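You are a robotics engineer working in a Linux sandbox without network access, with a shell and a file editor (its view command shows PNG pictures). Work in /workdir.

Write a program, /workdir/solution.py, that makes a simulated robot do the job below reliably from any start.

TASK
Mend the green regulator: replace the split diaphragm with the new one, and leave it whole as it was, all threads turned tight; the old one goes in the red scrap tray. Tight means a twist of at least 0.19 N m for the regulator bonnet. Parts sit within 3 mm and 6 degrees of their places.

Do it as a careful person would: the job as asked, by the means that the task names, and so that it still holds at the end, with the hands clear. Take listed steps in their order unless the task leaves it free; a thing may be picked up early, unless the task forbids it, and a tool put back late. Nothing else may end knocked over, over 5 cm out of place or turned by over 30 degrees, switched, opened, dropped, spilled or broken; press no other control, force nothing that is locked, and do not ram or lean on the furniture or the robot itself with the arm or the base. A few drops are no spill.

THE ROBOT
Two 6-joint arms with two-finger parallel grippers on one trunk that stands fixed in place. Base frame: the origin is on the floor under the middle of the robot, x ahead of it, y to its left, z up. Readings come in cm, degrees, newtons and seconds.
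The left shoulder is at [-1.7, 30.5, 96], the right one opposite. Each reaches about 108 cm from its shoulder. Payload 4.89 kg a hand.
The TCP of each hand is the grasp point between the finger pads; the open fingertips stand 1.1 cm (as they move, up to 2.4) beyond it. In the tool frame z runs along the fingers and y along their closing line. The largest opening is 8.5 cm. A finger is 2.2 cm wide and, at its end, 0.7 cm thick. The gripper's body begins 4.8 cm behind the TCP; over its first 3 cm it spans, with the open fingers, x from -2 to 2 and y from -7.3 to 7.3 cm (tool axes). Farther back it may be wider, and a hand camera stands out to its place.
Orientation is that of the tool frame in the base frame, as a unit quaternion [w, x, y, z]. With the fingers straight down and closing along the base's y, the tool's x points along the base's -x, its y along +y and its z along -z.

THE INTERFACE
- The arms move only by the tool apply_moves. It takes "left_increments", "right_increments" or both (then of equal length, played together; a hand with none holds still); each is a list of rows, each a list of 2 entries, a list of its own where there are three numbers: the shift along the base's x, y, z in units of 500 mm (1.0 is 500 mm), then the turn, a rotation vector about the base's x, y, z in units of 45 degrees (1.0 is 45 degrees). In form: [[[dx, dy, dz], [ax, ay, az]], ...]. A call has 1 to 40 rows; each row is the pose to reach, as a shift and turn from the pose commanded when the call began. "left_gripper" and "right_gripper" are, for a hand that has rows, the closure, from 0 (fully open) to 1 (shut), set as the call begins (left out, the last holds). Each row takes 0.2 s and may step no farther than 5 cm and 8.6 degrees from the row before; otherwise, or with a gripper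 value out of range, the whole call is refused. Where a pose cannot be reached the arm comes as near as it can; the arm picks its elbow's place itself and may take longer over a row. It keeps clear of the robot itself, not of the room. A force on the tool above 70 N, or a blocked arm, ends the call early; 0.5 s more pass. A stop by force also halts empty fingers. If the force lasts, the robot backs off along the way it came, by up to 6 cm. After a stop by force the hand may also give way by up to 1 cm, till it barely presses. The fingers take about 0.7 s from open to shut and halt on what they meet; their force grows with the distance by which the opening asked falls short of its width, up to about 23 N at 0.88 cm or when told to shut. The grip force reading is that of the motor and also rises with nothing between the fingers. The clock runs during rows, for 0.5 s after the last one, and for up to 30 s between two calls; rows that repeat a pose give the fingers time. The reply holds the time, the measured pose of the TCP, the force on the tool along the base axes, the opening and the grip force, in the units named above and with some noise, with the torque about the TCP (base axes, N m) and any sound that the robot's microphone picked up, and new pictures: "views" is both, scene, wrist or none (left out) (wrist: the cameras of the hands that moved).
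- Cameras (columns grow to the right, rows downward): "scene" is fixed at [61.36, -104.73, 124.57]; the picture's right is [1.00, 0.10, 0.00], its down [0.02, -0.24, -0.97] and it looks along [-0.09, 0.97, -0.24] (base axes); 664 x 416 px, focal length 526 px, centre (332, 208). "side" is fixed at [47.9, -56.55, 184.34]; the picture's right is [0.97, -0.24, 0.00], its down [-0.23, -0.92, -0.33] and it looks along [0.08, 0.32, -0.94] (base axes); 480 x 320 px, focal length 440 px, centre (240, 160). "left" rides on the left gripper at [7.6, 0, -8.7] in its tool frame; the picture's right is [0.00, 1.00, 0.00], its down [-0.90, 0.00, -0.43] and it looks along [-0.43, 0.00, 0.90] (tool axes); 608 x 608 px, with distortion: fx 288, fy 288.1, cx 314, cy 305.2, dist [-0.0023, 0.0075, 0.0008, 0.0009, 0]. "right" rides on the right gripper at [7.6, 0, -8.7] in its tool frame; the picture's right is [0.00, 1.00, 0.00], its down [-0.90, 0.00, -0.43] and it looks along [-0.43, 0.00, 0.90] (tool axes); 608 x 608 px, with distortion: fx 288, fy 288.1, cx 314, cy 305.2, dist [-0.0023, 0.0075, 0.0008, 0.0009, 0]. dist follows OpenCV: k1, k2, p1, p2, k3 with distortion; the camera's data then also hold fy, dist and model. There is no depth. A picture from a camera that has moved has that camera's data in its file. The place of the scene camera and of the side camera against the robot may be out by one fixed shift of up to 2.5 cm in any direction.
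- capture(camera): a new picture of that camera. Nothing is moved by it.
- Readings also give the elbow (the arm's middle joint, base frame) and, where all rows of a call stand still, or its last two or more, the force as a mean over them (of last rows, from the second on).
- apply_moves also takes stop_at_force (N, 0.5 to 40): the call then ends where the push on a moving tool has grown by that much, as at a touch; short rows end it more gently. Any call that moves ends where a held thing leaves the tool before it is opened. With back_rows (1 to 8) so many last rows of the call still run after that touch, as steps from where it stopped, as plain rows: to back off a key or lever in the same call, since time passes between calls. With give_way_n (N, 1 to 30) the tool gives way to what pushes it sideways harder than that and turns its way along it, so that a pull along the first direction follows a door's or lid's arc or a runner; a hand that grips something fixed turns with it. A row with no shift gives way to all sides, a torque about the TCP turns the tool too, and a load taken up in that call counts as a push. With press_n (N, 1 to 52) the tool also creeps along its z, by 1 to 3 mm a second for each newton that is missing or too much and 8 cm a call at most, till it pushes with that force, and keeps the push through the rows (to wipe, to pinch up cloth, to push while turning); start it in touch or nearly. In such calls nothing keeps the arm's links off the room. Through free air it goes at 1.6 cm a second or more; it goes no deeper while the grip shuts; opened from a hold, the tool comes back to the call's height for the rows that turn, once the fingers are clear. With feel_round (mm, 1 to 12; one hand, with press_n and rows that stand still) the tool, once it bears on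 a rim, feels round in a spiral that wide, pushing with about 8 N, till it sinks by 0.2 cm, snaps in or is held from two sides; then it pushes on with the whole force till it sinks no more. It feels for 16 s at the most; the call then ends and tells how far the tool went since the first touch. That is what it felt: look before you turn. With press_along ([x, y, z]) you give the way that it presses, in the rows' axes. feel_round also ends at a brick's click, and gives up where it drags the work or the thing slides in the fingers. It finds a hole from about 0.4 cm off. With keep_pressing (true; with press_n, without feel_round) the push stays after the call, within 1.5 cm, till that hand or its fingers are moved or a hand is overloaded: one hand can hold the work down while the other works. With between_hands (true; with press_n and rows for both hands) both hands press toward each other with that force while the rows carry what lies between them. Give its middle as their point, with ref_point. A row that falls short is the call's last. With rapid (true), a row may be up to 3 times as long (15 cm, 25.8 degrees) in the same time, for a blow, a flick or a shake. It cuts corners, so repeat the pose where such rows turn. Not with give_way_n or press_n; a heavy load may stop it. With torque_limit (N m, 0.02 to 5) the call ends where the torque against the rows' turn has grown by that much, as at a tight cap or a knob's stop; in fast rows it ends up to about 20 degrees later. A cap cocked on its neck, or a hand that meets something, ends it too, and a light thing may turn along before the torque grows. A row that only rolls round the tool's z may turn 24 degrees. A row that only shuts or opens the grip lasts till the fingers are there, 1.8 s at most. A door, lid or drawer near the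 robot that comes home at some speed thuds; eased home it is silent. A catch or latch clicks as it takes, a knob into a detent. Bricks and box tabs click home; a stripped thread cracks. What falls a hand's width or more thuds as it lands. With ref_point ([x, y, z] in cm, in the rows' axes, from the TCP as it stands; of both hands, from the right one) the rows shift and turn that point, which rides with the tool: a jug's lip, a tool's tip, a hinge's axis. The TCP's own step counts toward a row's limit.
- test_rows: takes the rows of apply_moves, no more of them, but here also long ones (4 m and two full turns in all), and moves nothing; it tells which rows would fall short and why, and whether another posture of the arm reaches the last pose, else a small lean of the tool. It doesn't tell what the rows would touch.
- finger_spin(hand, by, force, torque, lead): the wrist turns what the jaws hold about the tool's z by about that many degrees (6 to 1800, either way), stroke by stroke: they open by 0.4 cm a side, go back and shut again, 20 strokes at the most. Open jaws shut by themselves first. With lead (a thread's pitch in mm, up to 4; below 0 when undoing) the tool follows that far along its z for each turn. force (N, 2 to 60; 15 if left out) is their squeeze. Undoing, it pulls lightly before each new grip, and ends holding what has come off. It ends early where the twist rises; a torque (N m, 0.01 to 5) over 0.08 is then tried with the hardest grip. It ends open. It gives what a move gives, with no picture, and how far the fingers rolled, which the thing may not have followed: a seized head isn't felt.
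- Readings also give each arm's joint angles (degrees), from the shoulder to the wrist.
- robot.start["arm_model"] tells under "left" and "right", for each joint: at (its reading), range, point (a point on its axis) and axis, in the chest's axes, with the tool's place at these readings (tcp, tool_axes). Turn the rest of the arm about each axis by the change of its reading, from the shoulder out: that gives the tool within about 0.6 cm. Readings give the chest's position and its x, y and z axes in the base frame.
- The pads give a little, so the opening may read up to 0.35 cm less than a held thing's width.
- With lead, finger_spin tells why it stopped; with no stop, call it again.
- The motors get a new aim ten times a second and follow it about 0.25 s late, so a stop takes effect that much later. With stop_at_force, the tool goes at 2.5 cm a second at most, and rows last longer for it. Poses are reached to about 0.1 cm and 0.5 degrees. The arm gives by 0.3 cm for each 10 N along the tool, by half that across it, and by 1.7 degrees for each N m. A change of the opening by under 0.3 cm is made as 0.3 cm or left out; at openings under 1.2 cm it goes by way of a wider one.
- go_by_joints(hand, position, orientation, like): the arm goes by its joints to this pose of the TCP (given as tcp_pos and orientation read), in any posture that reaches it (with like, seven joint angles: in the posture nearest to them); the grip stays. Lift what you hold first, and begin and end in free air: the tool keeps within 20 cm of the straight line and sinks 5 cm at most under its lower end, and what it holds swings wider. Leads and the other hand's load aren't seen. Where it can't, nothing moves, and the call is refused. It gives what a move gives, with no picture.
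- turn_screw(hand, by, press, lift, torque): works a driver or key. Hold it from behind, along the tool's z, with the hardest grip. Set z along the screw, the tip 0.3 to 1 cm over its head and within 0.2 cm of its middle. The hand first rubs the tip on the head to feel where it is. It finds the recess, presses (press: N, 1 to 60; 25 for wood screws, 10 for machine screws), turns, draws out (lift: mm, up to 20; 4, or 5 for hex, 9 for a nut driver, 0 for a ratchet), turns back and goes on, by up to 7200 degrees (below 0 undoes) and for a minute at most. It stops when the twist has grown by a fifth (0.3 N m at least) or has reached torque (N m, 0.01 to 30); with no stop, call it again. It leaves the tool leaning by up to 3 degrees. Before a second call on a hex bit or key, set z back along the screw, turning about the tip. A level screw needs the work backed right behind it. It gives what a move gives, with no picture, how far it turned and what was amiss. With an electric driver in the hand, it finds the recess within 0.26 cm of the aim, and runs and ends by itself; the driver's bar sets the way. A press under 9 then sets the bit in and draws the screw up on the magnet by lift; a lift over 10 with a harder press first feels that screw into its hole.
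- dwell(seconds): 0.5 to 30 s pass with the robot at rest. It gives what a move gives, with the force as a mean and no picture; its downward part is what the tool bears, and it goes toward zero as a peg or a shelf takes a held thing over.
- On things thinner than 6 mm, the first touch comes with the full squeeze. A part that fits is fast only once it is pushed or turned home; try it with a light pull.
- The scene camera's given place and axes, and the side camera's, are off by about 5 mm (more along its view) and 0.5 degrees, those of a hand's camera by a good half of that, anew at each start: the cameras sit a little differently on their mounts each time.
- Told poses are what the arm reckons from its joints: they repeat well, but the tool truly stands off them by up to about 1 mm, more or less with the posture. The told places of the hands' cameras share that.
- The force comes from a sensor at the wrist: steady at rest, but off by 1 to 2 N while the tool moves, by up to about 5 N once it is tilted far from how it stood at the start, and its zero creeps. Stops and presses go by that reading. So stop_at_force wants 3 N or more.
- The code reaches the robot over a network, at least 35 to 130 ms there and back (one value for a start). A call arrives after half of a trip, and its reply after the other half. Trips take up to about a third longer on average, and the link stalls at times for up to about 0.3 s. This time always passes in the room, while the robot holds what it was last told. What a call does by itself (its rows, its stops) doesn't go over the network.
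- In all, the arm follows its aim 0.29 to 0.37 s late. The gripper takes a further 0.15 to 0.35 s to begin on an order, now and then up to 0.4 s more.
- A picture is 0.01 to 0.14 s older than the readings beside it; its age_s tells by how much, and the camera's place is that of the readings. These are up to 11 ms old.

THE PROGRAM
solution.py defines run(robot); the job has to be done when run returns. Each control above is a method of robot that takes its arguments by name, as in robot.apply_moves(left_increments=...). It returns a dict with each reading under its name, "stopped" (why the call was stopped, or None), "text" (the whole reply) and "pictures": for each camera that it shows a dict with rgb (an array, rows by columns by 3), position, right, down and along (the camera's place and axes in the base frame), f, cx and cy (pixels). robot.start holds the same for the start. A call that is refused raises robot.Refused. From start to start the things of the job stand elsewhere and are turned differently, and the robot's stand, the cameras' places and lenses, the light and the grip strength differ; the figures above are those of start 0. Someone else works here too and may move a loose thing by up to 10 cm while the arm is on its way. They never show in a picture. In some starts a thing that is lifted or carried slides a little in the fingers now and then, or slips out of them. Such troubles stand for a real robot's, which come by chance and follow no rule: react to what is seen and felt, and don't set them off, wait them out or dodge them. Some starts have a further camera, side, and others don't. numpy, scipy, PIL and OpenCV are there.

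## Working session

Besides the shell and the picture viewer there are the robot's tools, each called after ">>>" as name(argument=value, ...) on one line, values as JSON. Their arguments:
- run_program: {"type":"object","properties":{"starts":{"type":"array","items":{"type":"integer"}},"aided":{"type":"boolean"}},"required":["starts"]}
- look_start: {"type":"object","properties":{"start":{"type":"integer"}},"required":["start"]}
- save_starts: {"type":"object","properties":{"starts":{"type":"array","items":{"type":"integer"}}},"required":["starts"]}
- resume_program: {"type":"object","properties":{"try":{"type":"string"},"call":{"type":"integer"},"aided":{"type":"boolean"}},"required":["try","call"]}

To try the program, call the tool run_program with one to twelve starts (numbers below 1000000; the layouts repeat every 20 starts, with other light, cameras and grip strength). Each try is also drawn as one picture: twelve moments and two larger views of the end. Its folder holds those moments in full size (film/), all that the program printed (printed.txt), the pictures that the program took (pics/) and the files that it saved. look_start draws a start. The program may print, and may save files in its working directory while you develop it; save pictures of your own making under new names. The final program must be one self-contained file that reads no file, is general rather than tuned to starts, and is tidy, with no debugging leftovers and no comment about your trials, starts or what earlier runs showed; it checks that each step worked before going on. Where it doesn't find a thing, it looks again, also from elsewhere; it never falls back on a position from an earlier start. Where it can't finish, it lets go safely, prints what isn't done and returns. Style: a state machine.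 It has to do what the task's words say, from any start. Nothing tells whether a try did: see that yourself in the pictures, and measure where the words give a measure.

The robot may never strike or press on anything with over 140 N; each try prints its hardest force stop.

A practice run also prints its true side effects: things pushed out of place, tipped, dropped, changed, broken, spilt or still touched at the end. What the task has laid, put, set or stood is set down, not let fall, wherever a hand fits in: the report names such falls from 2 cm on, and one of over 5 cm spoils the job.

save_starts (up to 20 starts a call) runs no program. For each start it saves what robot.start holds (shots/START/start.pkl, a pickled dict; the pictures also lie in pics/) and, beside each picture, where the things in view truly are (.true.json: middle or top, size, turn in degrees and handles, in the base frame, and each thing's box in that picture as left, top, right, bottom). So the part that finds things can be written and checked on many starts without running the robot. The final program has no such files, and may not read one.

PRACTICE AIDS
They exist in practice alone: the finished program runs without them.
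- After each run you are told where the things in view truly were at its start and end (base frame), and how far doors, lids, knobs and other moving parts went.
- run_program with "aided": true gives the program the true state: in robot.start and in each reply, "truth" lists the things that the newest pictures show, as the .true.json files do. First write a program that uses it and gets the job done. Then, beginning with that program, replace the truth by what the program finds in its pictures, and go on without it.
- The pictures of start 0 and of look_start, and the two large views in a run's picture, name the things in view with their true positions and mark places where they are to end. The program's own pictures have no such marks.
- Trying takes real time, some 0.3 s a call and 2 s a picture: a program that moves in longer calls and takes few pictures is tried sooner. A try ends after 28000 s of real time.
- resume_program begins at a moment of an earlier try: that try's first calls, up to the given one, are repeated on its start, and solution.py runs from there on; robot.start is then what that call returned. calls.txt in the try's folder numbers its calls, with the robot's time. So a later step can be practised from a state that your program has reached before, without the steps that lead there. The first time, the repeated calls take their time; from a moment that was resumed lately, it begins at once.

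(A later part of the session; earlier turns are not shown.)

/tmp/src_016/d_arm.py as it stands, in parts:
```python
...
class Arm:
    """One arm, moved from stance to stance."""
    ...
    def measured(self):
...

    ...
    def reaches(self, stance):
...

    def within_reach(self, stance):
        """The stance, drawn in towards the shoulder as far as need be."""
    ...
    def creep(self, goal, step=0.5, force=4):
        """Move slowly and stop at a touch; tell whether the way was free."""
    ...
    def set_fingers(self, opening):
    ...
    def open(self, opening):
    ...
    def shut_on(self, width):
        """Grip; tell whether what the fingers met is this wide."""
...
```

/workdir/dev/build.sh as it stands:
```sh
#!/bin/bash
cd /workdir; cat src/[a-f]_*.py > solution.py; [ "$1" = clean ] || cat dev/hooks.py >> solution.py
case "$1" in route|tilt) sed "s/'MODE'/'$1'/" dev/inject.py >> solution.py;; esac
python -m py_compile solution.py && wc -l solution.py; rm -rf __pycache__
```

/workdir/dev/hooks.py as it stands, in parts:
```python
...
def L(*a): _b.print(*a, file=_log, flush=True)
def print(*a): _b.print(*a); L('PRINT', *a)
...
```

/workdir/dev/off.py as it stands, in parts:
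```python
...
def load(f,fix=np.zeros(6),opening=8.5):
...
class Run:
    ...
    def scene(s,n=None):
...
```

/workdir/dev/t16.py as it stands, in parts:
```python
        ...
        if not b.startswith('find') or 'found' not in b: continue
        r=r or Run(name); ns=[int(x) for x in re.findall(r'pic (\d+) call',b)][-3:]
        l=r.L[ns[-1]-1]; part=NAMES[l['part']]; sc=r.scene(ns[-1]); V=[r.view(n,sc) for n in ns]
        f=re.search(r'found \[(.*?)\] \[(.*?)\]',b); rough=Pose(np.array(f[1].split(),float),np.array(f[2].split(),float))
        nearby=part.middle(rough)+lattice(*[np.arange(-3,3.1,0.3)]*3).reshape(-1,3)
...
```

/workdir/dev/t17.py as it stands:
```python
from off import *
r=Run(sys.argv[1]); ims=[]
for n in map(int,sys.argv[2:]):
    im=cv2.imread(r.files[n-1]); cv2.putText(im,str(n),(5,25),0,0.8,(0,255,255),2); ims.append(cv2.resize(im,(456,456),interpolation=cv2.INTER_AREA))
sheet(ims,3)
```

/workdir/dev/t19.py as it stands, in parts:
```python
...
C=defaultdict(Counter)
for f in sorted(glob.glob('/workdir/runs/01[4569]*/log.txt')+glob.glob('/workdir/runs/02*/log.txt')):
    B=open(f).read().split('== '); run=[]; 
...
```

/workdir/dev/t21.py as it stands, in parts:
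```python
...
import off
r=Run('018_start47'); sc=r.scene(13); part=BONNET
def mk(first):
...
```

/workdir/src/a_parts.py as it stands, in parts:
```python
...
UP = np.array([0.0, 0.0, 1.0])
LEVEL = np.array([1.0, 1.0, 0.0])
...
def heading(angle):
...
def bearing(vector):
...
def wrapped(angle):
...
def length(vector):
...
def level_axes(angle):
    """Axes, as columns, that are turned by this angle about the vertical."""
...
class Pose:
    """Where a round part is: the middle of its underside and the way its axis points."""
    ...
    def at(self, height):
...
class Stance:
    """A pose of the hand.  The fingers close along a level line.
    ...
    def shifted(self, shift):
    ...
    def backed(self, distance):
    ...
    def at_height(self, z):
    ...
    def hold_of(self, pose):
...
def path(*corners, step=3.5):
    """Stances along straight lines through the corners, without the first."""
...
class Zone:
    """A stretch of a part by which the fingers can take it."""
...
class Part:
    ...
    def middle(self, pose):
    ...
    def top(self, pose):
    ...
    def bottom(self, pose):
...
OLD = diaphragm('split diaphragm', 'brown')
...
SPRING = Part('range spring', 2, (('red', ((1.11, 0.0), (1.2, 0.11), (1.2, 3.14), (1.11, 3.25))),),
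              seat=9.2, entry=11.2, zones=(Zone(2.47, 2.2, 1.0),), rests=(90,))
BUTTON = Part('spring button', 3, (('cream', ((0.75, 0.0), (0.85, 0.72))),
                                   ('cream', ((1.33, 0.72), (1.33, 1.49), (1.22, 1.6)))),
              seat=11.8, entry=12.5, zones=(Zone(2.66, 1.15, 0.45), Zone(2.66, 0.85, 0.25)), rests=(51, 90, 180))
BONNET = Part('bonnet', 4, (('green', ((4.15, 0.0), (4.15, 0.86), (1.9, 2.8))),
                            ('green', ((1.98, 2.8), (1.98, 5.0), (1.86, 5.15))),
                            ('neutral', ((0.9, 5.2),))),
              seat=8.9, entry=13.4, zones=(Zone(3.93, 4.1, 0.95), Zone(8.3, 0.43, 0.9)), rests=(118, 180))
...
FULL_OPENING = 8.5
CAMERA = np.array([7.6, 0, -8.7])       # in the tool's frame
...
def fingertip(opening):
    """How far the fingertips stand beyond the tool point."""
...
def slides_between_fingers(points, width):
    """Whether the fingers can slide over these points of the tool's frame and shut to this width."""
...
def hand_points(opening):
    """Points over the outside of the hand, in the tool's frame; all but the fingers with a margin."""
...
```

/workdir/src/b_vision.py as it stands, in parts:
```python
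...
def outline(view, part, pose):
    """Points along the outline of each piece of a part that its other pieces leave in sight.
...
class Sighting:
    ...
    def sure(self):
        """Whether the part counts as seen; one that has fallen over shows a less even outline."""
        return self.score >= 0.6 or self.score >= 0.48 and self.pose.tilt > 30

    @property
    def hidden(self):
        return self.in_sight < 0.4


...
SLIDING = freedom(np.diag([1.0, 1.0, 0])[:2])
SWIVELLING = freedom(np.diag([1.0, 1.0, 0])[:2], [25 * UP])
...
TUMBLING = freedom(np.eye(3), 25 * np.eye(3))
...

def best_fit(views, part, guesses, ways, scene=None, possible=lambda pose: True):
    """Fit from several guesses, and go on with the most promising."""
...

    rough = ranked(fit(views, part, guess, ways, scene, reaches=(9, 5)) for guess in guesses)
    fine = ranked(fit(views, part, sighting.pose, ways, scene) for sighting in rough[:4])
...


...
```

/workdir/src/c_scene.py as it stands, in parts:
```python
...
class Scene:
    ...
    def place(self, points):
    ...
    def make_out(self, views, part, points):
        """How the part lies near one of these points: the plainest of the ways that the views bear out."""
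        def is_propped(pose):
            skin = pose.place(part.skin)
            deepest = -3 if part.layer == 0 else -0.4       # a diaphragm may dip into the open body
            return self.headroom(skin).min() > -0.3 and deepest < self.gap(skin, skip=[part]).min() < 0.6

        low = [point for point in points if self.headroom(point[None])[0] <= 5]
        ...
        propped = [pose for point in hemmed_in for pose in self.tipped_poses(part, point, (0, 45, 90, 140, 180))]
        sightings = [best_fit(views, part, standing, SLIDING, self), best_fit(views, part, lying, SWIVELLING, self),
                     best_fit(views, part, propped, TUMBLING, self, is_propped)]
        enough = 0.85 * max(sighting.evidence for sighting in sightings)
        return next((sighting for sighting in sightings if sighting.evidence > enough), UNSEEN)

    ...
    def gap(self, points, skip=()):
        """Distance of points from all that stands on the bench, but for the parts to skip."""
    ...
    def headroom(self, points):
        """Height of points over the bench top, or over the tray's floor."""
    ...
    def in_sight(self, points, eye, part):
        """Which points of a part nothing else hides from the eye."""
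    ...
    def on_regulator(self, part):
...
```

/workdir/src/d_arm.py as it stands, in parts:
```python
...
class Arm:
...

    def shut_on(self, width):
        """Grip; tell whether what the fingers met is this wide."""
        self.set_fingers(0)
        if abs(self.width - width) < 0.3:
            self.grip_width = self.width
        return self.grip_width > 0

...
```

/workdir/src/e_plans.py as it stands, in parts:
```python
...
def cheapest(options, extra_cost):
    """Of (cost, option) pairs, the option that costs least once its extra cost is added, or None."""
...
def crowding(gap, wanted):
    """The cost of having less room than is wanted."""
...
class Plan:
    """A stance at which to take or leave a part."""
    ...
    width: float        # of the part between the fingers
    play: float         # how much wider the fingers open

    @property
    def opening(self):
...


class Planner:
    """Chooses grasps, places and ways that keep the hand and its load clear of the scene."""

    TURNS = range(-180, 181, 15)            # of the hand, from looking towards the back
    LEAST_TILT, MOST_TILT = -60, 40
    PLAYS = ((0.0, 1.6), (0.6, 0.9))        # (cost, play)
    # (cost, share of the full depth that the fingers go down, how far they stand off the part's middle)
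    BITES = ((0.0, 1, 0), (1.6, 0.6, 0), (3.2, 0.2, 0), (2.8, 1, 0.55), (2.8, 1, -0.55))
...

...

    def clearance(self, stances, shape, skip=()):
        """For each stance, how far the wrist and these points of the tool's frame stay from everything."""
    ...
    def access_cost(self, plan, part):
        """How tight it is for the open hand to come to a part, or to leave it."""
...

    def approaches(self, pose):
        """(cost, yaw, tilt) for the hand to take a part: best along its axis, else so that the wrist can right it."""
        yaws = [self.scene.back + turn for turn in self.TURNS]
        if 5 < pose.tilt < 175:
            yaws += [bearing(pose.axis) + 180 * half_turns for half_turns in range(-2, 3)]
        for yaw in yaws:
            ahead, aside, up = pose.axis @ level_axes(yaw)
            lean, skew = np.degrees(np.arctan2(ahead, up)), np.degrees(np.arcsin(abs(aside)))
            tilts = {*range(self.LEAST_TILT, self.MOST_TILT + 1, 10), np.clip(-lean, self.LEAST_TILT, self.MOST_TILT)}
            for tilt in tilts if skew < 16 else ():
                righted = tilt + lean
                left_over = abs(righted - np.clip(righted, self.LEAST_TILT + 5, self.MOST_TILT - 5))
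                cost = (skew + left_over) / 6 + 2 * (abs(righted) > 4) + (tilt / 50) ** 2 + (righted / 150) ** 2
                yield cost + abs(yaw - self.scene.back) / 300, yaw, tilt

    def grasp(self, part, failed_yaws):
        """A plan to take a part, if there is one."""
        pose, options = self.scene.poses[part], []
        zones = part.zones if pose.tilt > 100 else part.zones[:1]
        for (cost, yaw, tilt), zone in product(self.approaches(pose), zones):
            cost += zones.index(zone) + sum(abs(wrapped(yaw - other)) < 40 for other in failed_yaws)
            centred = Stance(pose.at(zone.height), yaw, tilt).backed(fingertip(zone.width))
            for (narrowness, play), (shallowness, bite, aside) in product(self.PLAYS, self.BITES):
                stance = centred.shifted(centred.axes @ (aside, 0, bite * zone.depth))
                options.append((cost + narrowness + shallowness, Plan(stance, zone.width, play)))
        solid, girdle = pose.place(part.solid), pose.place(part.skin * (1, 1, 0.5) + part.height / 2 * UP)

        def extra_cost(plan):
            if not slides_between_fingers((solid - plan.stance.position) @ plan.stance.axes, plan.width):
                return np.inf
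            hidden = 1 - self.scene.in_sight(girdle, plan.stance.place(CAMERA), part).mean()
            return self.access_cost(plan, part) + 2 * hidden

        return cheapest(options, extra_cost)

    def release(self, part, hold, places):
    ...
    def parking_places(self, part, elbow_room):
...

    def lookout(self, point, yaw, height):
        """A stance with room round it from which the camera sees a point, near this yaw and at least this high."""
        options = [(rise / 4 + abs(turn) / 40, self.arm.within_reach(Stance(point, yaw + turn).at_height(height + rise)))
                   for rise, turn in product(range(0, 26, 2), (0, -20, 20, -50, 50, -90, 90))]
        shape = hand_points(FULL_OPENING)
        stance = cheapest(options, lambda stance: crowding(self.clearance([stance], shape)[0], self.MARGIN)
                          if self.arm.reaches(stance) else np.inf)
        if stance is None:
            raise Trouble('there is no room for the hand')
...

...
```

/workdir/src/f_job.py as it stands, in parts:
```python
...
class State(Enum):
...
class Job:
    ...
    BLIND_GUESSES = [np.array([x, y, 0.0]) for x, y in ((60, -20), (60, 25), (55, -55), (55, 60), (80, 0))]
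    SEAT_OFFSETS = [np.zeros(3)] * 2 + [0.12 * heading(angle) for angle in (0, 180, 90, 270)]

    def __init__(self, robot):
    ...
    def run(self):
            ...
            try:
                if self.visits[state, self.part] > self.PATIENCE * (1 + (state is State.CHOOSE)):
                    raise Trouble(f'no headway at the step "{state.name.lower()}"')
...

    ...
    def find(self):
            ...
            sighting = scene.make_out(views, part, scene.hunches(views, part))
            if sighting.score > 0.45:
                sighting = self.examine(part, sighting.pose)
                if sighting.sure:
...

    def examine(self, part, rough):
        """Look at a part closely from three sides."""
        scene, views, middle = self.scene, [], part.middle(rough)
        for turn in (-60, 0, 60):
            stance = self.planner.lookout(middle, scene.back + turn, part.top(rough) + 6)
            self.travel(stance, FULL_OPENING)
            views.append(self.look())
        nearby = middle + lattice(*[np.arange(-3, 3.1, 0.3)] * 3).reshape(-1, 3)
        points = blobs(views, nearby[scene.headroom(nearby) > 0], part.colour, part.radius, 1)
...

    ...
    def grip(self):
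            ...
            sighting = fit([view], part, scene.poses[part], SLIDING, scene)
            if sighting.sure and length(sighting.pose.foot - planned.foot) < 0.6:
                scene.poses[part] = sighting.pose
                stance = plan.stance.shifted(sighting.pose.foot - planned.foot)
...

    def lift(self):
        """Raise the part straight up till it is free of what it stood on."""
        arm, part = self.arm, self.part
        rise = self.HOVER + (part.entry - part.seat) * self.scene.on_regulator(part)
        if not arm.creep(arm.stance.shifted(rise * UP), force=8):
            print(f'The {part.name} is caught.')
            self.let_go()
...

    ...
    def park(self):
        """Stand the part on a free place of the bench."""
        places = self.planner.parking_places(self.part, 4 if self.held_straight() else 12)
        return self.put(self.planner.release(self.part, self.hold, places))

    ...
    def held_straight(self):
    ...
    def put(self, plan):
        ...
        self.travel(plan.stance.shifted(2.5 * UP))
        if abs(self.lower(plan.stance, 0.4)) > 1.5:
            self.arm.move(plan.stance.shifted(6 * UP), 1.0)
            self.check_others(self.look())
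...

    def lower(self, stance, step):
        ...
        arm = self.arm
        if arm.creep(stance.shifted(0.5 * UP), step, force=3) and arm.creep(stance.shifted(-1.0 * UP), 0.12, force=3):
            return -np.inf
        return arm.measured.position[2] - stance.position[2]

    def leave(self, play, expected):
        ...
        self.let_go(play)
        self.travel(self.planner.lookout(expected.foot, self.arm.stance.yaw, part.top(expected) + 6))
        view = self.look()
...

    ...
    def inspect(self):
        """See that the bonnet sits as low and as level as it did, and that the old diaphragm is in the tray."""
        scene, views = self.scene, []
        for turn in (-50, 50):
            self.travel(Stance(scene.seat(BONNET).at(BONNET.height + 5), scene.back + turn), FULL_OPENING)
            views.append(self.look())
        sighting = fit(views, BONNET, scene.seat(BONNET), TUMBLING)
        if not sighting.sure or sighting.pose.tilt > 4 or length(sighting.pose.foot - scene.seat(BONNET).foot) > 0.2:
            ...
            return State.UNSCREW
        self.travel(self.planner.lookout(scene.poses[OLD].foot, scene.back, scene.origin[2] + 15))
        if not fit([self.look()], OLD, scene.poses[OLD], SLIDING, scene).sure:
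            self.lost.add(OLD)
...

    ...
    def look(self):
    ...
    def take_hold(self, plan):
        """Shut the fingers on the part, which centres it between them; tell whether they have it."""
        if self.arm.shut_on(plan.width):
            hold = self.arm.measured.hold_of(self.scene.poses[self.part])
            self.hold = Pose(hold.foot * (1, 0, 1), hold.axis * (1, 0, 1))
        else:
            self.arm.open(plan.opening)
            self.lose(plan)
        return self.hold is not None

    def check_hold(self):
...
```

View /workdir/dev/a.png

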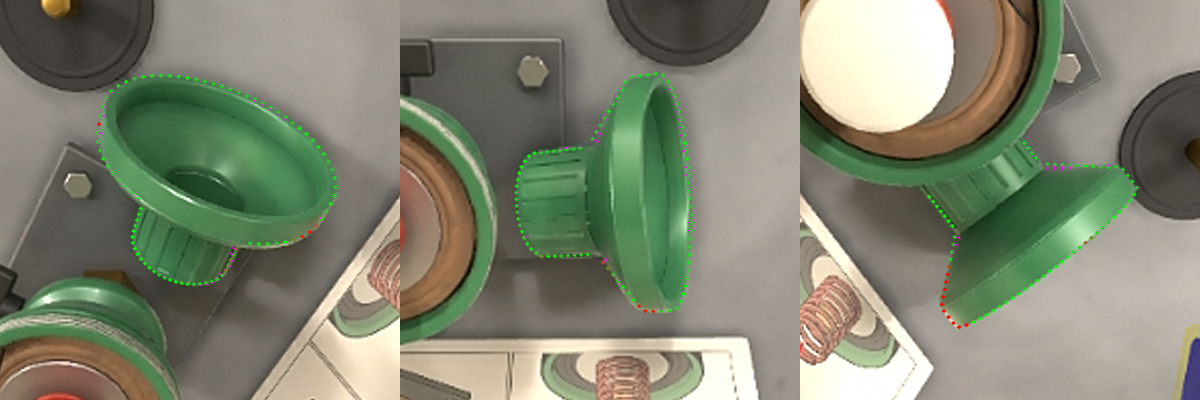

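```bash
cd /workdir; rm -rf /tmp/src_019; cp -r src /tmp/src_019; cat > /tmp/sub.py <<'E'
def sub(f,a,b):
    f='/workdir/src/'+f; s=open(f).read(); assert s.count(a)==1,(f,a,s.count(a)); open(f,'w').write(s.replace(a,b))
E
python - <<'E'
import sys; sys.path.insert(0,'/tmp')
from sub import sub
# --- vision
sub('b_vision.py',"def best_fit(views, part, guesses, ways, scene=None, possible=lambda pose: True):","def best_fit(views, part, guesses, ways, scene=None, possible=lambda pose: True, reaches=(9, 5)):")
sub('b_vision.py',"scene, reaches=(9, 5)) for guess in guesses)","scene, reaches) for guess in guesses)")
sub('c_scene.py','''        def is_propped(pose):
            skin = pose.place(part.skin)
            deepest = -3 if part.layer == 0 else -0.4       # a diaphragm may dip into the open body
            return self.headroom(skin).min() > -0.3 and deepest < self.gap(skin, skip=[part]).min() < 0.6
''','''        def has_room(pose):
            core = pose.at(part.core)[None]
            return self.gap(core, skip=[part])[0] + part.gap(pose, core)[0] > -0.4

        def is_propped(pose):
            skin = pose.place(part.skin)
            deepest = -3 if part.layer == 0 else -0.4       # a diaphragm may dip into the open body
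            touches = deepest < self.gap(skin, skip=[part]).min() < 0.6
            return touches and self.headroom(skin).min() > -0.3 and has_room(pose)
''')
sub('c_scene.py','''        sightings = [best_fit(views, part, standing, SLIDING, self), best_fit(views, part, lying, SWIVELLING, self),
                     best_fit(views, part, propped, TUMBLING, self, is_propped)]
''','''        reaches = [reach for reach in (24, 14) if reach < 6 * part.radius] + [9, 5]
        sightings = [best_fit(views, part, standing, SLIDING, self, has_room, reaches),
                     best_fit(views, part, lying, SWIVELLING, self, has_room, reaches),
                     best_fit(views, part, propped, TUMBLING, self, is_propped, reaches)]
''')
# --- arm
sub('d_arm.py','''    def shut_on(self, width):
        """Grip; tell whether what the fingers met is this wide."""
        self.set_fingers(0)
        if abs(self.width - width) < 0.3:
''','''    def shut_on(self, least, most):
        """Grip; tell whether the width of what the fingers met lies within these bounds."""
        self.set_fingers(0)
        if least < self.width < most:
''')
# --- plans
sub('e_plans.py','''    play: float         # how much wider the fingers open
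''','''    play: float         # how much wider the fingers open
    askew: bool = False     # the part will twist as they shut
''')
sub('e_plans.py','''    def approaches(self, pose):
        """(cost, yaw, tilt) for the hand to take a part: best along its axis, else so that the wrist can right it."""
        yaws = [self.scene.back + turn for turn in self.TURNS]
        if 5 < pose.tilt < 175:
            yaws += [bearing(pose.axis) + 180 * half_turns for half_turns in range(-2, 3)]
        for yaw in yaws:
            ahead, aside, up = pose.axis @ level_axes(yaw)
            lean, skew = np.degrees(np.arctan2(ahead, up)), np.degrees(np.arcsin(abs(aside)))
            tilts = {*range(self.LEAST_TILT, self.MOST_TILT + 1, 10), np.clip(-lean, self.LEAST_TILT, self.MOST_TILT)}
            for tilt in tilts if skew < 16 else ():
                righted = tilt + lean
                left_over = abs(righted - np.clip(righted, self.LEAST_TILT + 5, self.MOST_TILT - 5))
                cost = (skew + left_over) / 6 + 2 * (abs(righted) > 4) + (tilt / 50) ** 2 + (righted / 150) ** 2
                yield cost + abs(yaw - self.scene.back) / 300, yaw, tilt

    def grasp(self, part, failed_yaws):
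        """A plan to take a part, if there is one."""
        pose, options = self.scene.poses[part], []
        zones = part.zones if pose.tilt > 100 else part.zones[:1]
        for (cost, yaw, tilt), zone in product(self.approaches(pose), zones):
            cost += zones.index(zone) + sum(abs(wrapped(yaw - other)) < 40 for other in failed_yaws)
            centred = Stance(pose.at(zone.height), yaw, tilt).backed(fingertip(zone.width))
            for (narrowness, play), (shallowness, bite, aside) in product(self.PLAYS, self.BITES):
                stance = centred.shifted(centred.axes @ (aside, 0, bite * zone.depth))
                options.append((cost + narrowness + shallowness, Plan(stance, zone.width, play)))
        solid, girdle = pose.place(part.solid), pose.place(part.skin * (1, 1, 0.5) + part.height / 2 * UP)

        def extra_cost(plan):
            if not slides_between_fingers((solid - plan.stance.position) @ plan.stance.axes, plan.width):
                return np.inf
            hidden = 1 - self.scene.in_sight(girdle, plan.stance.place(CAMERA), part).mean()
            return self.access_cost(plan, part) + 2 * hidden

        return cheapest(options, extra_cost)
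''','''    def hidden(self, part, pose, stance):
        """The share of a part's upper half that the scene hides from the hand's camera."""
        points = pose.place(part.skin * (1, 1, 0.5) + part.height / 2 * UP)
        return 1 - self.scene.in_sight(points, stance.place(CAMERA), part).mean()

    def approaches(self, part, pose):
        """(cost, yaw, tilt, zone) for the hand to take a part.

        Best is along its axis, next so that the wrist can right it, and last askew, just to bring it out.
        """
        zones = part.zones if pose.tilt > 100 else part.zones[:1]
        yaws = [self.scene.back + turn for turn in self.TURNS]
        if 5 < pose.tilt < 175:
            yaws += [bearing(pose.axis) + 180 * half_turns for half_turns in range(-2, 3)]
        for yaw in yaws:
            ahead, aside, up = pose.axis @ level_axes(yaw)
            lean, skew = np.degrees(np.arctan2(ahead, up)), np.degrees(np.arcsin(abs(aside)))
            span = 2 * np.abs((pose.place(part.skin) - pose.at(part.core)) @ heading(yaw + 90)).max()
            for tilt in {*self.TILTS, np.clip(-lean, self.LEAST_TILT, self.MOST_TILT)}:
                awkwardness, righted = (tilt / 50) ** 2 + abs(yaw - self.scene.back) / 300, tilt + lean
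                if skew < 16:
                    left_over = abs(righted - np.clip(righted, self.LEAST_TILT + 5, self.MOST_TILT - 5))
                    cost = awkwardness + (skew + left_over) / 6 + 2 * (abs(righted) > 4) + (righted / 150) ** 2
                    yield from ((cost + rank, yaw, tilt, zone) for rank, zone in enumerate(zones))
                elif span < FULL_OPENING - 1:
                    yield awkwardness + 30, yaw, tilt, Zone(span, part.core, 0.9)

    def grasp(self, part, failed_yaws):
        """A plan to take a part, if there is one."""
        pose, options = self.scene.poses[part], []
        for cost, yaw, tilt, zone in self.approaches(part, pose):
            cost += sum(abs(wrapped(yaw - other)) < 40 for other in failed_yaws)
            centred = Stance(pose.at(zone.height), yaw, tilt).backed(fingertip(zone.width))
            for (narrowness, play), (shallowness, bite, aside) in product(self.PLAYS, self.BITES):
                stance = centred.shifted(centred.axes @ (aside, 0, bite * zone.depth))
                options.append((cost + narrowness + shallowness, Plan(stance, zone.width, play, zone not in part.zones)))
        solid = pose.place(part.solid)

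        def extra_cost(plan):
            if not slides_between_fingers((solid - plan.stance.position) @ plan.stance.axes, plan.width):
                return np.inf
            return self.access_cost(plan, part) + 2 * self.hidden(part, pose, plan.stance)

        return cheapest(options, extra_cost)
''')
sub('e_plans.py','''    LEAST_TILT, MOST_TILT = -60, 40
''','''    LEAST_TILT, MOST_TILT = -60, 40
    TILTS = range(LEAST_TILT, MOST_TILT + 1, 10)
''')
sub('e_plans.py','''    def lookout(self, point, yaw, height):
        """A stance with room round it from which the camera sees a point, near this yaw and at least this high."""
        options = [(rise / 4 + abs(turn) / 40, self.arm.within_reach(Stance(point, yaw + turn).at_height(height + rise)))
                   for rise, turn in product(range(0, 26, 2), (0, -20, 20, -50, 50, -90, 90))]
        shape = hand_points(FULL_OPENING)
        stance = cheapest(options, lambda stance: crowding(self.clearance([stance], shape)[0], self.MARGIN)
                          if self.arm.reaches(stance) else np.inf)
''','''    def lookout(self, part, pose, yaw):
        """A stance near this yaw, with room round it, from which the camera sees a part."""
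        above, shape = part.middle(pose) * LEVEL + (part.top(pose) + 6) * UP, hand_points(FULL_OPENING)
        options = [(rise / 4 + abs(turn) / 40, self.arm.within_reach(Stance(above + rise * UP, yaw + turn)))
                   for rise, turn in product(range(0, 26, 2), (0, -20, 20, -50, 50, -90, 90))]

        def extra_cost(stance):
            cost = crowding(self.clearance([stance], shape)[0], self.MARGIN) + 4 * self.hidden(part, pose, stance)
            return cost if self.arm.reaches(stance) else np.inf

        stance = cheapest(options, extra_cost)
''')
# --- job
sub('f_job.py',"    SEAT_OFFSETS = [np.zeros(3)] * 2 + [0.12 * heading(angle) for angle in (0, 180, 90, 270)]\n",
 "    SEAT_OFFSETS = [0.065 * np.sqrt(k) * heading(137.5 * k) for k in (0, *range(11))]      # a spiral round the seat\n")
sub('f_job.py',"self.PATIENCE * (1 + (state is State.CHOOSE)):","self.PATIENCE * (1 + (state in (State.CHOOSE, State.SEAT))):")
sub('f_job.py','''        scene, views, middle = self.scene, [], part.middle(rough)
        for turn in (-60, 0, 60):
            stance = self.planner.lookout(middle, scene.back + turn, part.top(rough) + 6)
            self.travel(stance, FULL_OPENING)
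            views.append(self.look())
        nearby = middle + ''','''        scene, views = self.scene, []
        for turn in (-60, 0, 60):
            self.travel(self.planner.lookout(part, rough, scene.back + turn), FULL_OPENING)
            views.append(self.look())
        nearby = part.middle(rough) + ''')
sub('f_job.py',"self.planner.lookout(expected.foot, self.arm.stance.yaw, part.top(expected) + 6)","self.planner.lookout(part, expected, self.arm.stance.yaw)")
sub('f_job.py',"self.planner.lookout(scene.poses[OLD].foot, scene.back, scene.origin[2] + 15)","self.planner.lookout(OLD, scene.poses[OLD], scene.back)")
sub('f_job.py','''        """Raise the part straight up till it is free of what it stood on."""
        arm, part = self.arm, self.part
        rise = self.HOVER + (part.entry - part.seat) * self.scene.on_regulator(part)
        if not arm.creep(arm.stance.shifted(rise * UP), force=8):
''','''        """Raise the part straight up off the regulator, or draw it out the way that the hand came."""
        arm, part = self.arm, self.part
        unseated = arm.stance.shifted((part.entry - part.seat + self.HOVER) * UP)
        if not arm.creep(unseated if self.scene.on_regulator(part) else arm.stance.backed(3.5), force=8):
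''')
sub('f_job.py','''        places = self.planner.parking_places(self.part, 4 if self.held_straight() else 12)
''','''        stood_upright = self.scene.poses[self.part].tilt < 6
        places = self.planner.parking_places(self.part, 4 if stood_upright else 12)
''')
sub('f_job.py',"        if abs(self.lower(plan.stance, 0.4)) > 1.5:\n","        if self.lower(plan.stance, 0.4) > 1.5:\n")
sub('f_job.py','''arm.creep(stance.shifted(-1.0 * UP), 0.12, force=3):
            return -np.inf
''','''arm.creep(stance.shifted(-2.2 * UP), 0.12, force=3):
            return np.inf
''')
sub('f_job.py','''        if self.arm.shut_on(plan.width):
            hold = self.arm.measured.hold_of(self.scene.poses[self.part])
            self.hold = Pose(hold.foot * (1, 0, 1), hold.axis * (1, 0, 1))
        else:
            self.arm.open(plan.opening)
            self.lose(plan)
        return self.hold is not None
''','''        arm, part, pose = self.arm, self.part, self.scene.poses[self.part]
        if not arm.shut_on(0.6 if plan.askew else plan.width - 0.3, plan.width + 0.3):
            arm.open(plan.opening)
            self.lose(plan)
            return False
        if plan.askew:      # how it lies in the fingers isn't known, so it is only set down in the open as it is
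            self.errand, pose = State.PARK, Pose(part.middle(pose) * LEVEL + part.bottom(pose) * UP)
        hold = arm.measured.hold_of(pose)
        self.hold = Pose(hold.foot * (1, 0, 1), hold.axis * (1, 0, 1))
        return True
''')
E
dev/build.sh; cat > dev/t20.py <<'E'
from off import *
import re
for name,part in (('018_start40',OLD),('018_start42',BUTTON),('017_start47',BUTTON),('018_start44',SPRING),('018_start47',BONNET)):
    r=Run(name); s=int(name[-2:]); st=pickle.load(open(f'/workdir/shots/{s%20}/start.pkl','rb'))
    class R: start=st
    arm=Arm(R,r.L[-1]['hand']); log=open(r.dir+'/log.txt').read()
    cut=log.index('grasp None') if 'grasp None' in log else len(log)
    n=int(re.findall(r'pic (\d+) call',log[:cut])[-1]); sc=r.scene(n)
    if name=='018_start44': sc.poses[part]=Pose(np.array([69.0,-20.9,90.8]))
    elif name=='018_start47': sc.poses[part]=Pose(np.array([62.84,-19.36,93.43])-2.6*np.array([.67,-.67,-.31]),np.array([.67,-.67,-.31]))
    elif part not in sc.poses:
        f=re.findall(r'found \[(.*?)\] \[(.*?)\]',log[:cut])[-1]; sc.poses[part]=Pose(np.array(f[0].split(),float),np.array(f[1].split(),float))
    pose=sc.poses[part]; pl=Planner(arm,sc); t=time.time(); p=pl.grasp(part,[])
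    print(name,part.name,'at',(part.middle(pose)-sc.origin)@sc.axes,'axis',pose.axis@sc.axes,p and (round(p.stance.yaw-sc.back),p.stance.tilt,round(p.width,1),p.play,p.askew),round(time.time()-t),[(round(s.yaw-sc.back),round(s.position[2]),round(pl.hidden(part,pose,s),2)) for s in (pl.lookout(part,pose,sc.back+t) for t in (-60,0,60))])
E
cd dev; python t20.py
```

```text
1782 solution.py
018_start40 split diaphragm at [ 6.77 -3.37  1.18] axis [ 0.01  0.61 -0.79] (45, 10, np.float64(5.7), 1.6, True) 6 [(-60, 104, np.float64(0.01)), (0, 104, np.float64(0.01)), (60, 100, np.float64(0.01))]
018_start42 spring button at [-11.03   6.34   1.32] axis [-0.68  0.74  0.  ] (0, 40, np.float64(2.6), 1.6, True) 10 [(-10, 103, np.float64(0.0)), (0, 101, np.float64(0.0)), (10, 103, np.float64(0.0))]
017_start47 spring button at [-18.85  15.48   1.08] axis [ 0.3  -0.71  0.63] (-90, 20, np.float64(2.6), 1.6, True) 3 [(-60, 111, np.float64(0.0)), (-50, 111, np.float64(0.0)), (60, 121, np.float64(0.0))]
018_start44 range spring at [-1.42  4.28  2.45] axis [0. 0. 1.] None 9 [(-80, 108, np.float64(0.0)), (-90, 108, np.float64(0.0)), (110, 108, np.float64(0.02))]
018_start47 bonnet at [-6.84  0.97  3.43] axis [ 0.95  0.   -0.31] (90, -20, 8.3, 1.6, False) 1 [(-60, 104, np.float64(0.0)), (0, 106, np.float64(0.0)), (40, 104, np.float64(0.29))]
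```

```bash
cd /workdir/dev; (time python t16.py '018_start4[0124]' '017_start4[27]' '016*' '019*') 2>&1 | cut -c1-150
```

```text
start32 48 spring bu true (0, 90.8) | *0 z90.8 s0.92 e238 | 51 z91.1 s0.69 e120 | -
start34 38 pressure  true (0, 90.7) | *0 z90.7 s0.80 e371 | 142 z90.9 s0.34 e-39 | -
start35 48 spring bu true (0, 90.8) | *0 z90.7 s0.96 e241 | 51 z91.0 s0.71 e129 | -
start36 25 pressure  true (0, 99.7) | *0 z99.6 s0.77 e354 | - | 0 z99.7 s0.82 e408
start36 46 pressure  true (0, 90.7) | *0 z90.6 s0.87 e454 | 142 z90.9 s0.38 e-12 | -
start37 39 pressure  true (0, 90.7) | *0 z90.6 s0.85 e408 | 142 z90.9 s0.43 e22 | -
start39 45 range spr true (90, 91.2) | 0 z91.7 s0.38 e-11 | *90 z91.2 s0.70 e157 | -
start42 16 bonnet    true (175, 92.8) | 0 z92.5 s0.30 e-65 | 180 z92.5 s0.69 e351 | *175 z92.7 s0.92 e619
start42 23 spring bu true (180, 90.8) | 0 z90.7 s0.43 e13 | *180 z90.7 s0.97 e238 | -
start42 30 range spr true (0, 100.9) | - | - | -
start42 41 pressure  true (14, 100.3) | 0 z99.6 s0.42 e16 | - | *15 z100.2 s0.86 e431
start42 48 pressure  true (14, 100.3) | 0 z99.6 s0.47 e53 | - | *15 z100.2 s0.86 e418
start42 56 pressure  true (180, 90.7) | 0 z90.6 s0.27 e-122 | *180 z90.6 s0.93 e355 | -
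start42 63 split dia true (0, 91.2) | *0 z91.1 s0.87 e527 | 142 z91.1 s0.31 e-73 | -
start47 13 bonnet    true (117, 92.9) | 0 z92.6 s0.23 e-166 | *118 z92.8 s0.79 e417 | -
start47 20 spring bu true (49, 91.1) | 0 z90.8 s0.61 e89 | *51 z91.1 s0.95 e220 | -
start47 27 range spr true (90, 91.2) | 0 z91.6 s0.49 e46 | *90 z91.2 s0.76 e172 | -
start47 34 pressure  true (0, 90.7) | *0 z90.7 s0.84 e399 | 142 z90.9 s0.37 e-21 | 0 z90.6 s0.85 e407
start47 41 split dia true (60, 93.3) | 0 z91.6 s0.22 e-154 | 142 z91.5 s0.30 e-88 | *60 z93.3 s0.71 e327
start47 53 new diaph true (0, 91.2) | *0 z91.2 s0.92 e604 | 142 z91.2 s0.26 e-113 | -
start47 65 pressure  true (0, 90.7) | *0 z90.7 s0.85 e367 | 142 z90.9 s0.40 e-2 | 1 z90.6 s0.86 e374
start47 77 range spr true (90, 91.2) | 0 z91.6 s0.39 e-3 | *90 z91.2 s0.70 e161 | -
start47 85 range spr true (0, 91.6) | *0 z91.6 s0.92 e249 | 90 z91.2 s0.39 e-7 | -
start47 101 spring bu true (47, 91.1) | 0 z90.8 s0.73 e75 | *51 z91.1 s0.98 e108 | -
start40 13 bonnet    true (2, 92.7) | 0 z92.6 s0.68 e317 | 118 z92.9 s0.24 e-182 | *1 z92.7 s0.88 e615
start40 52 spring bu true (2, 96.1) | 0 z102.6 s0.10 e-202 | - | *4 z96.1 s0.93 e276
start40 59 range spr true (90, 91.2) | 0 z91.6 s0.49 e45 | *90 z91.2 s0.78 e204 | -
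start40 68 pressure  true (180, 91.5) | 0 z90.7 s0.11 e-2 | 142 z91.0 s0.65 e63 | *178 z91.5 s0.87 e136
start40 75 split dia true (142, 91.2) | 0 z91.2 s0.23 e-130 | *142 z91.2 s0.79 e290 | 140 z91.2 s0.41 e13
start41 13 bonnet    true (0, 92.6) | *0 z92.6 s0.86 e563 | 118 z92.8 s0.21 e-204 | 1 z92.5 s0.88 e590
start41 20 spring bu true (0, 90.8) | *0 z90.8 s0.96 e239 | 51 z91.1 s0.75 e146 | -
start41 27 range spr true (0, 91.6) | *0 z91.6 s0.92 e240 | 90 z91.2 s0.35 e-25 | -
start41 34 pressure  true (0, 100.3) | 0 z99.7 s0.41 e10 | - | *1 z100.3 s0.87 e426
start41 42 new diaph true (0, 91.2) | *0 z91.2 s0.93 e574 | 142 z91.2 s0.32 e-79 | 0 z91.2 s0.93 e578
start42 13 bonnet    true (2, 92.7) | 0 z92.5 s0.70 e303 | 118 z92.8 s0.26 e-161 | *2 z92.7 s0.93 e657
start42 20 spring bu true (90, 91.3) | 0 z90.7 s0.38 e-7 | *90 z91.3 s0.91 e193 | -
start42 27 range spr true (0, 100.9) | - | - | -
start42 38 pressure  true (180, 90.7) | 0 z90.6 s0.29 e-64 | *180 z90.6 s0.92 e239 | 179 z90.7 s0.95 e256
start42 45 split dia true (38, 92.8) | 0 z91.1 s0.29 e-74 | 142 z91.1 s0.87 e319 | *38 z92.8 s0.87 e439
start42 50 range spr true (0, 91.6) | - | 90 z91.5 s0.29 e-35 | *143 z91.9 s0.42 e6
start42 60 new diaph true (0, 91.2) | *0 z91.1 s0.92 e461 | 142 z91.1 s0.28 e-88 | 1 z91.1 s0.92 e464
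start42 67 new diaph true (0, 91.2) | *0 z91.1 s0.92 e457 | 142 z91.1 s0.30 e-72 | 1 z91.1 s0.92 e463
start42 74 new diaph true (0, 91.2) | *0 z91.1 s0.92 e534 | 142 z91.1 s0.30 e-86 | 0 z91.1 s0.93 e538
start42 98 spring bu true (90, 91.3) | 0 z90.7 s0.64 e84 | *90 z91.3 s0.94 e170 | 88 z91.2 s0.95 e172
start42 110 pressure  true (180, 90.7) | 0 z90.6 s0.23 e-158 | *180 z90.6 s0.92 e349 | -
start42 118 pressure  true (0, 90.7) | *0 z90.6 s0.89 e450 | 142 z90.9 s0.41 e10 | -
start42 135 range spr true (0, 91.6) | *0 z91.6 s0.94 e252 | 90 z91.1 s0.37 e-18 | -
start44 13 bonnet    true (0, 102.0) | - | - | -
start44 21 spring bu true (49, 91.1) | 0 z90.8 s0.58 e74 | *51 z91.1 s0.93 e204 | -
start44 28 range spr true (0, 91.6) | *0 z91.6 s0.96 e261 | 90 z91.2 s0.34 e-32 | -
start44 35 pressure  true (0, 100.3) | 0 z99.7 s0.43 e25 | - | *1 z100.3 s0.88 e466
start44 46 split dia true (142, 91.6) | 0 z91.6 s0.19 e-211 | *142 z91.6 s0.63 e220 | 142 z91.6 s0.63 e221
start44 53 new diaph true (0, 91.2) | *0 z91.2 s0.93 e592 | 142 z91.2 s0.30 e-95 | -
start44 65 pressure  true (0, 90.7) | *0 z90.7 s0.81 e370 | 142 z90.9 s0.40 e1 | -
start44 93 range spr true (180, 92.4) | - | - | -
start44 155 range spr true (180, 92.4) | - | *90 z91.6 s0.48 e32 | 163 z92.1 s0.40 e1
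start44 160 range spr true (180, 92.4) | - | *90 z91.6 s0.47 e29 | 164 z92.0 s0.42 e7
start44 181 range spr true (180, 92.4) | - | - | -
start44 202 range spr true (180, 92.4) | - | *90 z91.6 s0.40 e1 | 19 z92.6 s0.39 e-2
start49 33 new diaph true (0, 91.2) | *0 z91.1 s0.93 e572 | 142 z91.1 s0.27 e-119 | -
start51 38 pressure  true (0, 90.7) | *0 z90.7 s0.84 e416 | 142 z90.9 s0.35 e-28 | -
start54 18 new diaph true (0, 91.2) | *0 z91.2 s0.91 e568 | 142 z91.2 s0.27 e-103 | -
start55 43 range spr true (0, 91.6) | *0 z91.5 s0.92 e248 | 90 z91.1 s0.36 e-22 | -
start58 33 new diaph true (0, 91.2) | *0 z91.2 s0.90 e591 | 142 z91.2 s0.27 e-124 | -

real	2m39.628s
user	2m37.424s
sys	0m2.215s
```

```bash
cd /workdir; python - <<'E'
import sys; sys.path.insert(0,'/tmp')
from sub import sub
sub('c_scene.py',"return self.gap(core, skip=[part])[0] + part.gap(pose, core)[0] > -0.4","return self.gap(core, skip=self.poses)[0] + part.gap(pose, core)[0] > -0.4")
E
cd dev; (python t16.py '018_start4[24]' '017_start42') 2>&1 | cut -c1-150 | grep "range\|bonnet"; cd ..; dev/build.sh route
```

```text
start42 16 bonnet    true (175, 92.8) | 0 z92.5 s0.30 e-65 | 180 z92.5 s0.69 e351 | *175 z92.7 s0.92 e619
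start42 30 range spr true (0, 100.9) | *0 z100.8 s0.93 e247 | - | 180 z100.8 s0.96 e260
start42 13 bonnet    true (2, 92.7) | 0 z92.5 s0.70 e303 | 118 z92.8 s0.26 e-161 | *2 z92.7 s0.93 e657
start42 27 range spr true (0, 100.9) | *0 z100.8 s0.91 e237 | - | 0 z100.9 s0.95 e256
start42 50 range spr true (0, 91.6) | - | 90 z91.5 s0.29 e-35 | *143 z91.9 s0.42 e6
start42 135 range spr true (0, 91.6) | *0 z91.6 s0.94 e252 | 90 z91.1 s0.37 e-18 | -
start44 13 bonnet    true (0, 102.0) | 0 z101.5 s0.48 e146 | - | *0 z101.9 s0.94 e701
start44 28 range spr true (0, 91.6) | *0 z91.6 s0.96 e261 | 90 z91.2 s0.34 e-32 | -
start44 93 range spr true (180, 92.4) | - | - | -
start44 155 range spr true (180, 92.4) | - | *90 z91.6 s0.48 e32 | 163 z92.1 s0.40 e1
start44 160 range spr true (180, 92.4) | - | *90 z91.6 s0.47 e29 | 164 z92.0 s0.42 e7
start44 181 range spr true (180, 92.4) | - | - | -
start44 202 range spr true (180, 92.4) | - | *90 z91.6 s0.40 e1 | 19 z92.6 s0.39 e-2
1811 solution.py
```

```bash
cd /workdir; awk '/pic 45 call/,/pic 51 call/' runs/018_start42/log.txt | grep -v " mv \|route" | cut -c1-130; grep -n "truth range spring" runs/018_start42/log.txt | head; cd dev; python t17.py 018_start42 45 46 47 48 49 50
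```

```text
   pic 45 call 204 [ 74.73 -33.93 100.03] 105 0
     best_fit split diaphragm [ 75.13 -33.07  89.94] tilt 0 score 0.29 vis 0.72 err 
     best_fit split diaphragm [ 74.69 -33.17  92.07] tilt 142 score 0.87 vis 0.87 err 
     best_fit split diaphragm [ 74.72 -33.29  91.81] tilt 38 score 0.87 vis 0.92 err 
   cpu 4.3
   found [ 74.72 -33.29  91.81] [-0.03  0.61  0.79] 38
== choose split diaphragm call 204
== grip split diaphragm call 204
     grasp (array([ 74.69, -32.43,  95.15]), -75, 0, 2.6)
   pic 46 call 209 [ 74.68 -32.54 105.11] -75 0
     fit split diaphragm [ 74.78 -33.36  91.81] tilt 38 score 0.85 vis 0.88 err 
     fit range spring [ 73.91 -30.39  89.94] tilt 0 score 0.00 vis 1.00 err [-0.79  6.11 -0.06]
== choose split diaphragm call 209
== find range spring call 209
   pic 47 call 213 [ 73.87 -30.46 111.92] 45 0
     best_fit range spring [ 82.08 -33.2   90.34] tilt 0 score 0.50 vis 0.80 err [7.38 3.3  0.34]
     best_fit range spring [ 91.52 -41.49  91.13] tilt 90 score 0.56 vis 0.68 err [16.82 -4.99  1.13]
     best_fit range spring [ 74.33 -38.78  94.21] tilt 156 score 0.76 vis 0.91 err [-0.37 -2.28  4.21]
   pic 48 call 216 [ 74.86 -39.36 100.61] -15 0
   pic 49 call 219 [ 74.84 -39.35 100.64] 45 0
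   pic 50 call 222 [ 74.84 -39.35 100.66] 105 0
     best_fit range spring [ 74.62 -36.35  89.94] tilt 0 score 0.86 vis 0.62 err [-0.08  0.15 -0.06]
     best_fit range spring [ 73.36 -36.26  91.54] tilt 90 score 0.53 vis 0.68 err [-1.34  0.24  1.54]
     best_fit range spring [ 73.85 -37.63  90.64] tilt 36 score 0.55 vis 0.68 err [-0.85 -1.13  0.64]
   cpu 5.6
   found [ 74.62 -36.35  89.94] [0. 0. 1.] 0
== choose range spring call 222
== grip split diaphragm call 222
     grasp (array([ 74.7 , -31.53,  94.07]), -87, 40, 2.6)
   pic 51 call 227 [ 74.42 -25.2  101.73] -87 40
100:      truth range spring [67.0, -17.8, 100.9] tilt 0 [99.2, 102.5]
242:      truth range spring [74.0, -30.6, 91.6] tilt 0 [90.0, 93.3]
323:      truth range spring [74.7, -36.5, 91.6] tilt 0 [90.0, 93.3]
920:      truth range spring [73.3, -32.5, 91.6] tilt 0 [90.0, 93.3]
958:      truth range spring [67.0, -17.8, 104.4] tilt 0 [102.8, 106.1]
970:      truth range spring [67.0, -17.8, 100.9] tilt 0 [99.2, 102.5]
```

View /workdir/dev/a.png

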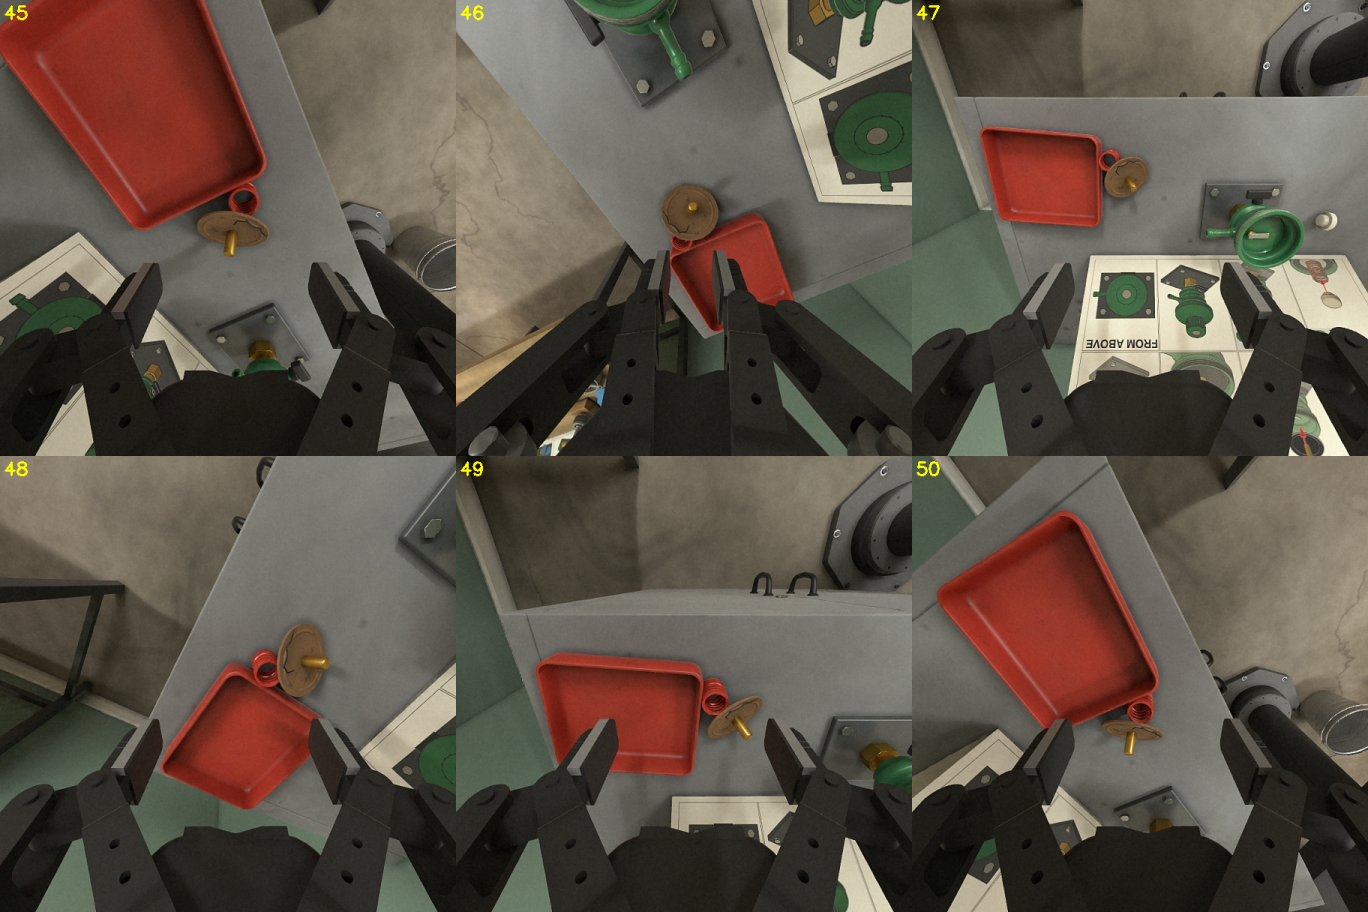

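```bash
cd /workdir; python - <<'E'
import sys; sys.path.insert(0,'/tmp')
from sub import sub
sub('c_scene.py',"part.gap(pose, core)[0] > -0.4","part.gap(pose, core)[0] > -0.75")
E
cd dev; (python t16.py '018_start4[24]') 2>&1 | cut -c1-150 | grep "range"; cd ..; dev/build.sh route
```

```text
start42 27 range spr true (0, 100.9) | *0 z100.8 s0.91 e237 | - | 0 z100.9 s0.95 e256
start42 50 range spr true (0, 91.6) | *0 z91.6 s0.86 e121 | 90 z91.4 s0.53 e35 | 148 z92.0 s0.60 e56
start42 135 range spr true (0, 91.6) | *0 z91.6 s0.94 e252 | 90 z91.1 s0.37 e-18 | -
start44 28 range spr true (0, 91.6) | *0 z91.6 s0.96 e261 | 90 z91.2 s0.34 e-32 | -
start44 93 range spr true (180, 92.4) | - | 90 z91.6 s0.43 e11 | *161 z92.5 s0.48 e25
start44 155 range spr true (180, 92.4) | 0 z92.0 s0.47 e21 | 90 z91.6 s0.48 e32 | *175 z92.2 s0.52 e39
start44 160 range spr true (180, 92.4) | 0 z92.0 s0.47 e19 | *90 z91.6 s0.49 e33 | 3 z91.8 s0.46 e17
start44 181 range spr true (180, 92.4) | - | *90 z91.6 s0.46 e19 | 92 z91.8 s0.48 e21
start44 202 range spr true (180, 92.4) | 0 z92.0 s0.35 e-11 | *90 z91.6 s0.49 e27 | 95 z91.7 s0.46 e22
1811 solution.py
```

```bash
cd /workdir; python - <<'E'
import sys; sys.path.insert(0,'/tmp')
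from sub import sub
sub('b_vision.py','''        """Whether the part counts as seen; one that has fallen over shows a less even outline."""
        return self.score >= 0.6 or self.score >= 0.48 and self.pose.tilt > 30
''','''        return self.score >= 0.6

    @property
    def likely(self):
        return self.score >= 0.45
''')
sub('f_job.py',"            if sighting.score > 0.45:\n","            if sighting.likely:\n")
sub('f_job.py','''            if sighting.sure and length(sighting.pose.foot - planned.foot) < 0.6:
''','''            seen = sighting.likely if planned.tilt > 30 else sighting.sure      # a fallen part shows a less even outline
            if seen and length(sighting.pose.foot - planned.foot) < 0.6:
''')
sub('f_job.py',"OLD, scene.poses[OLD], SLIDING, scene).sure:","OLD, scene.poses[OLD], SLIDING, scene).likely:")
E
dev/build.sh route
```

```text
1815 solution.py
```

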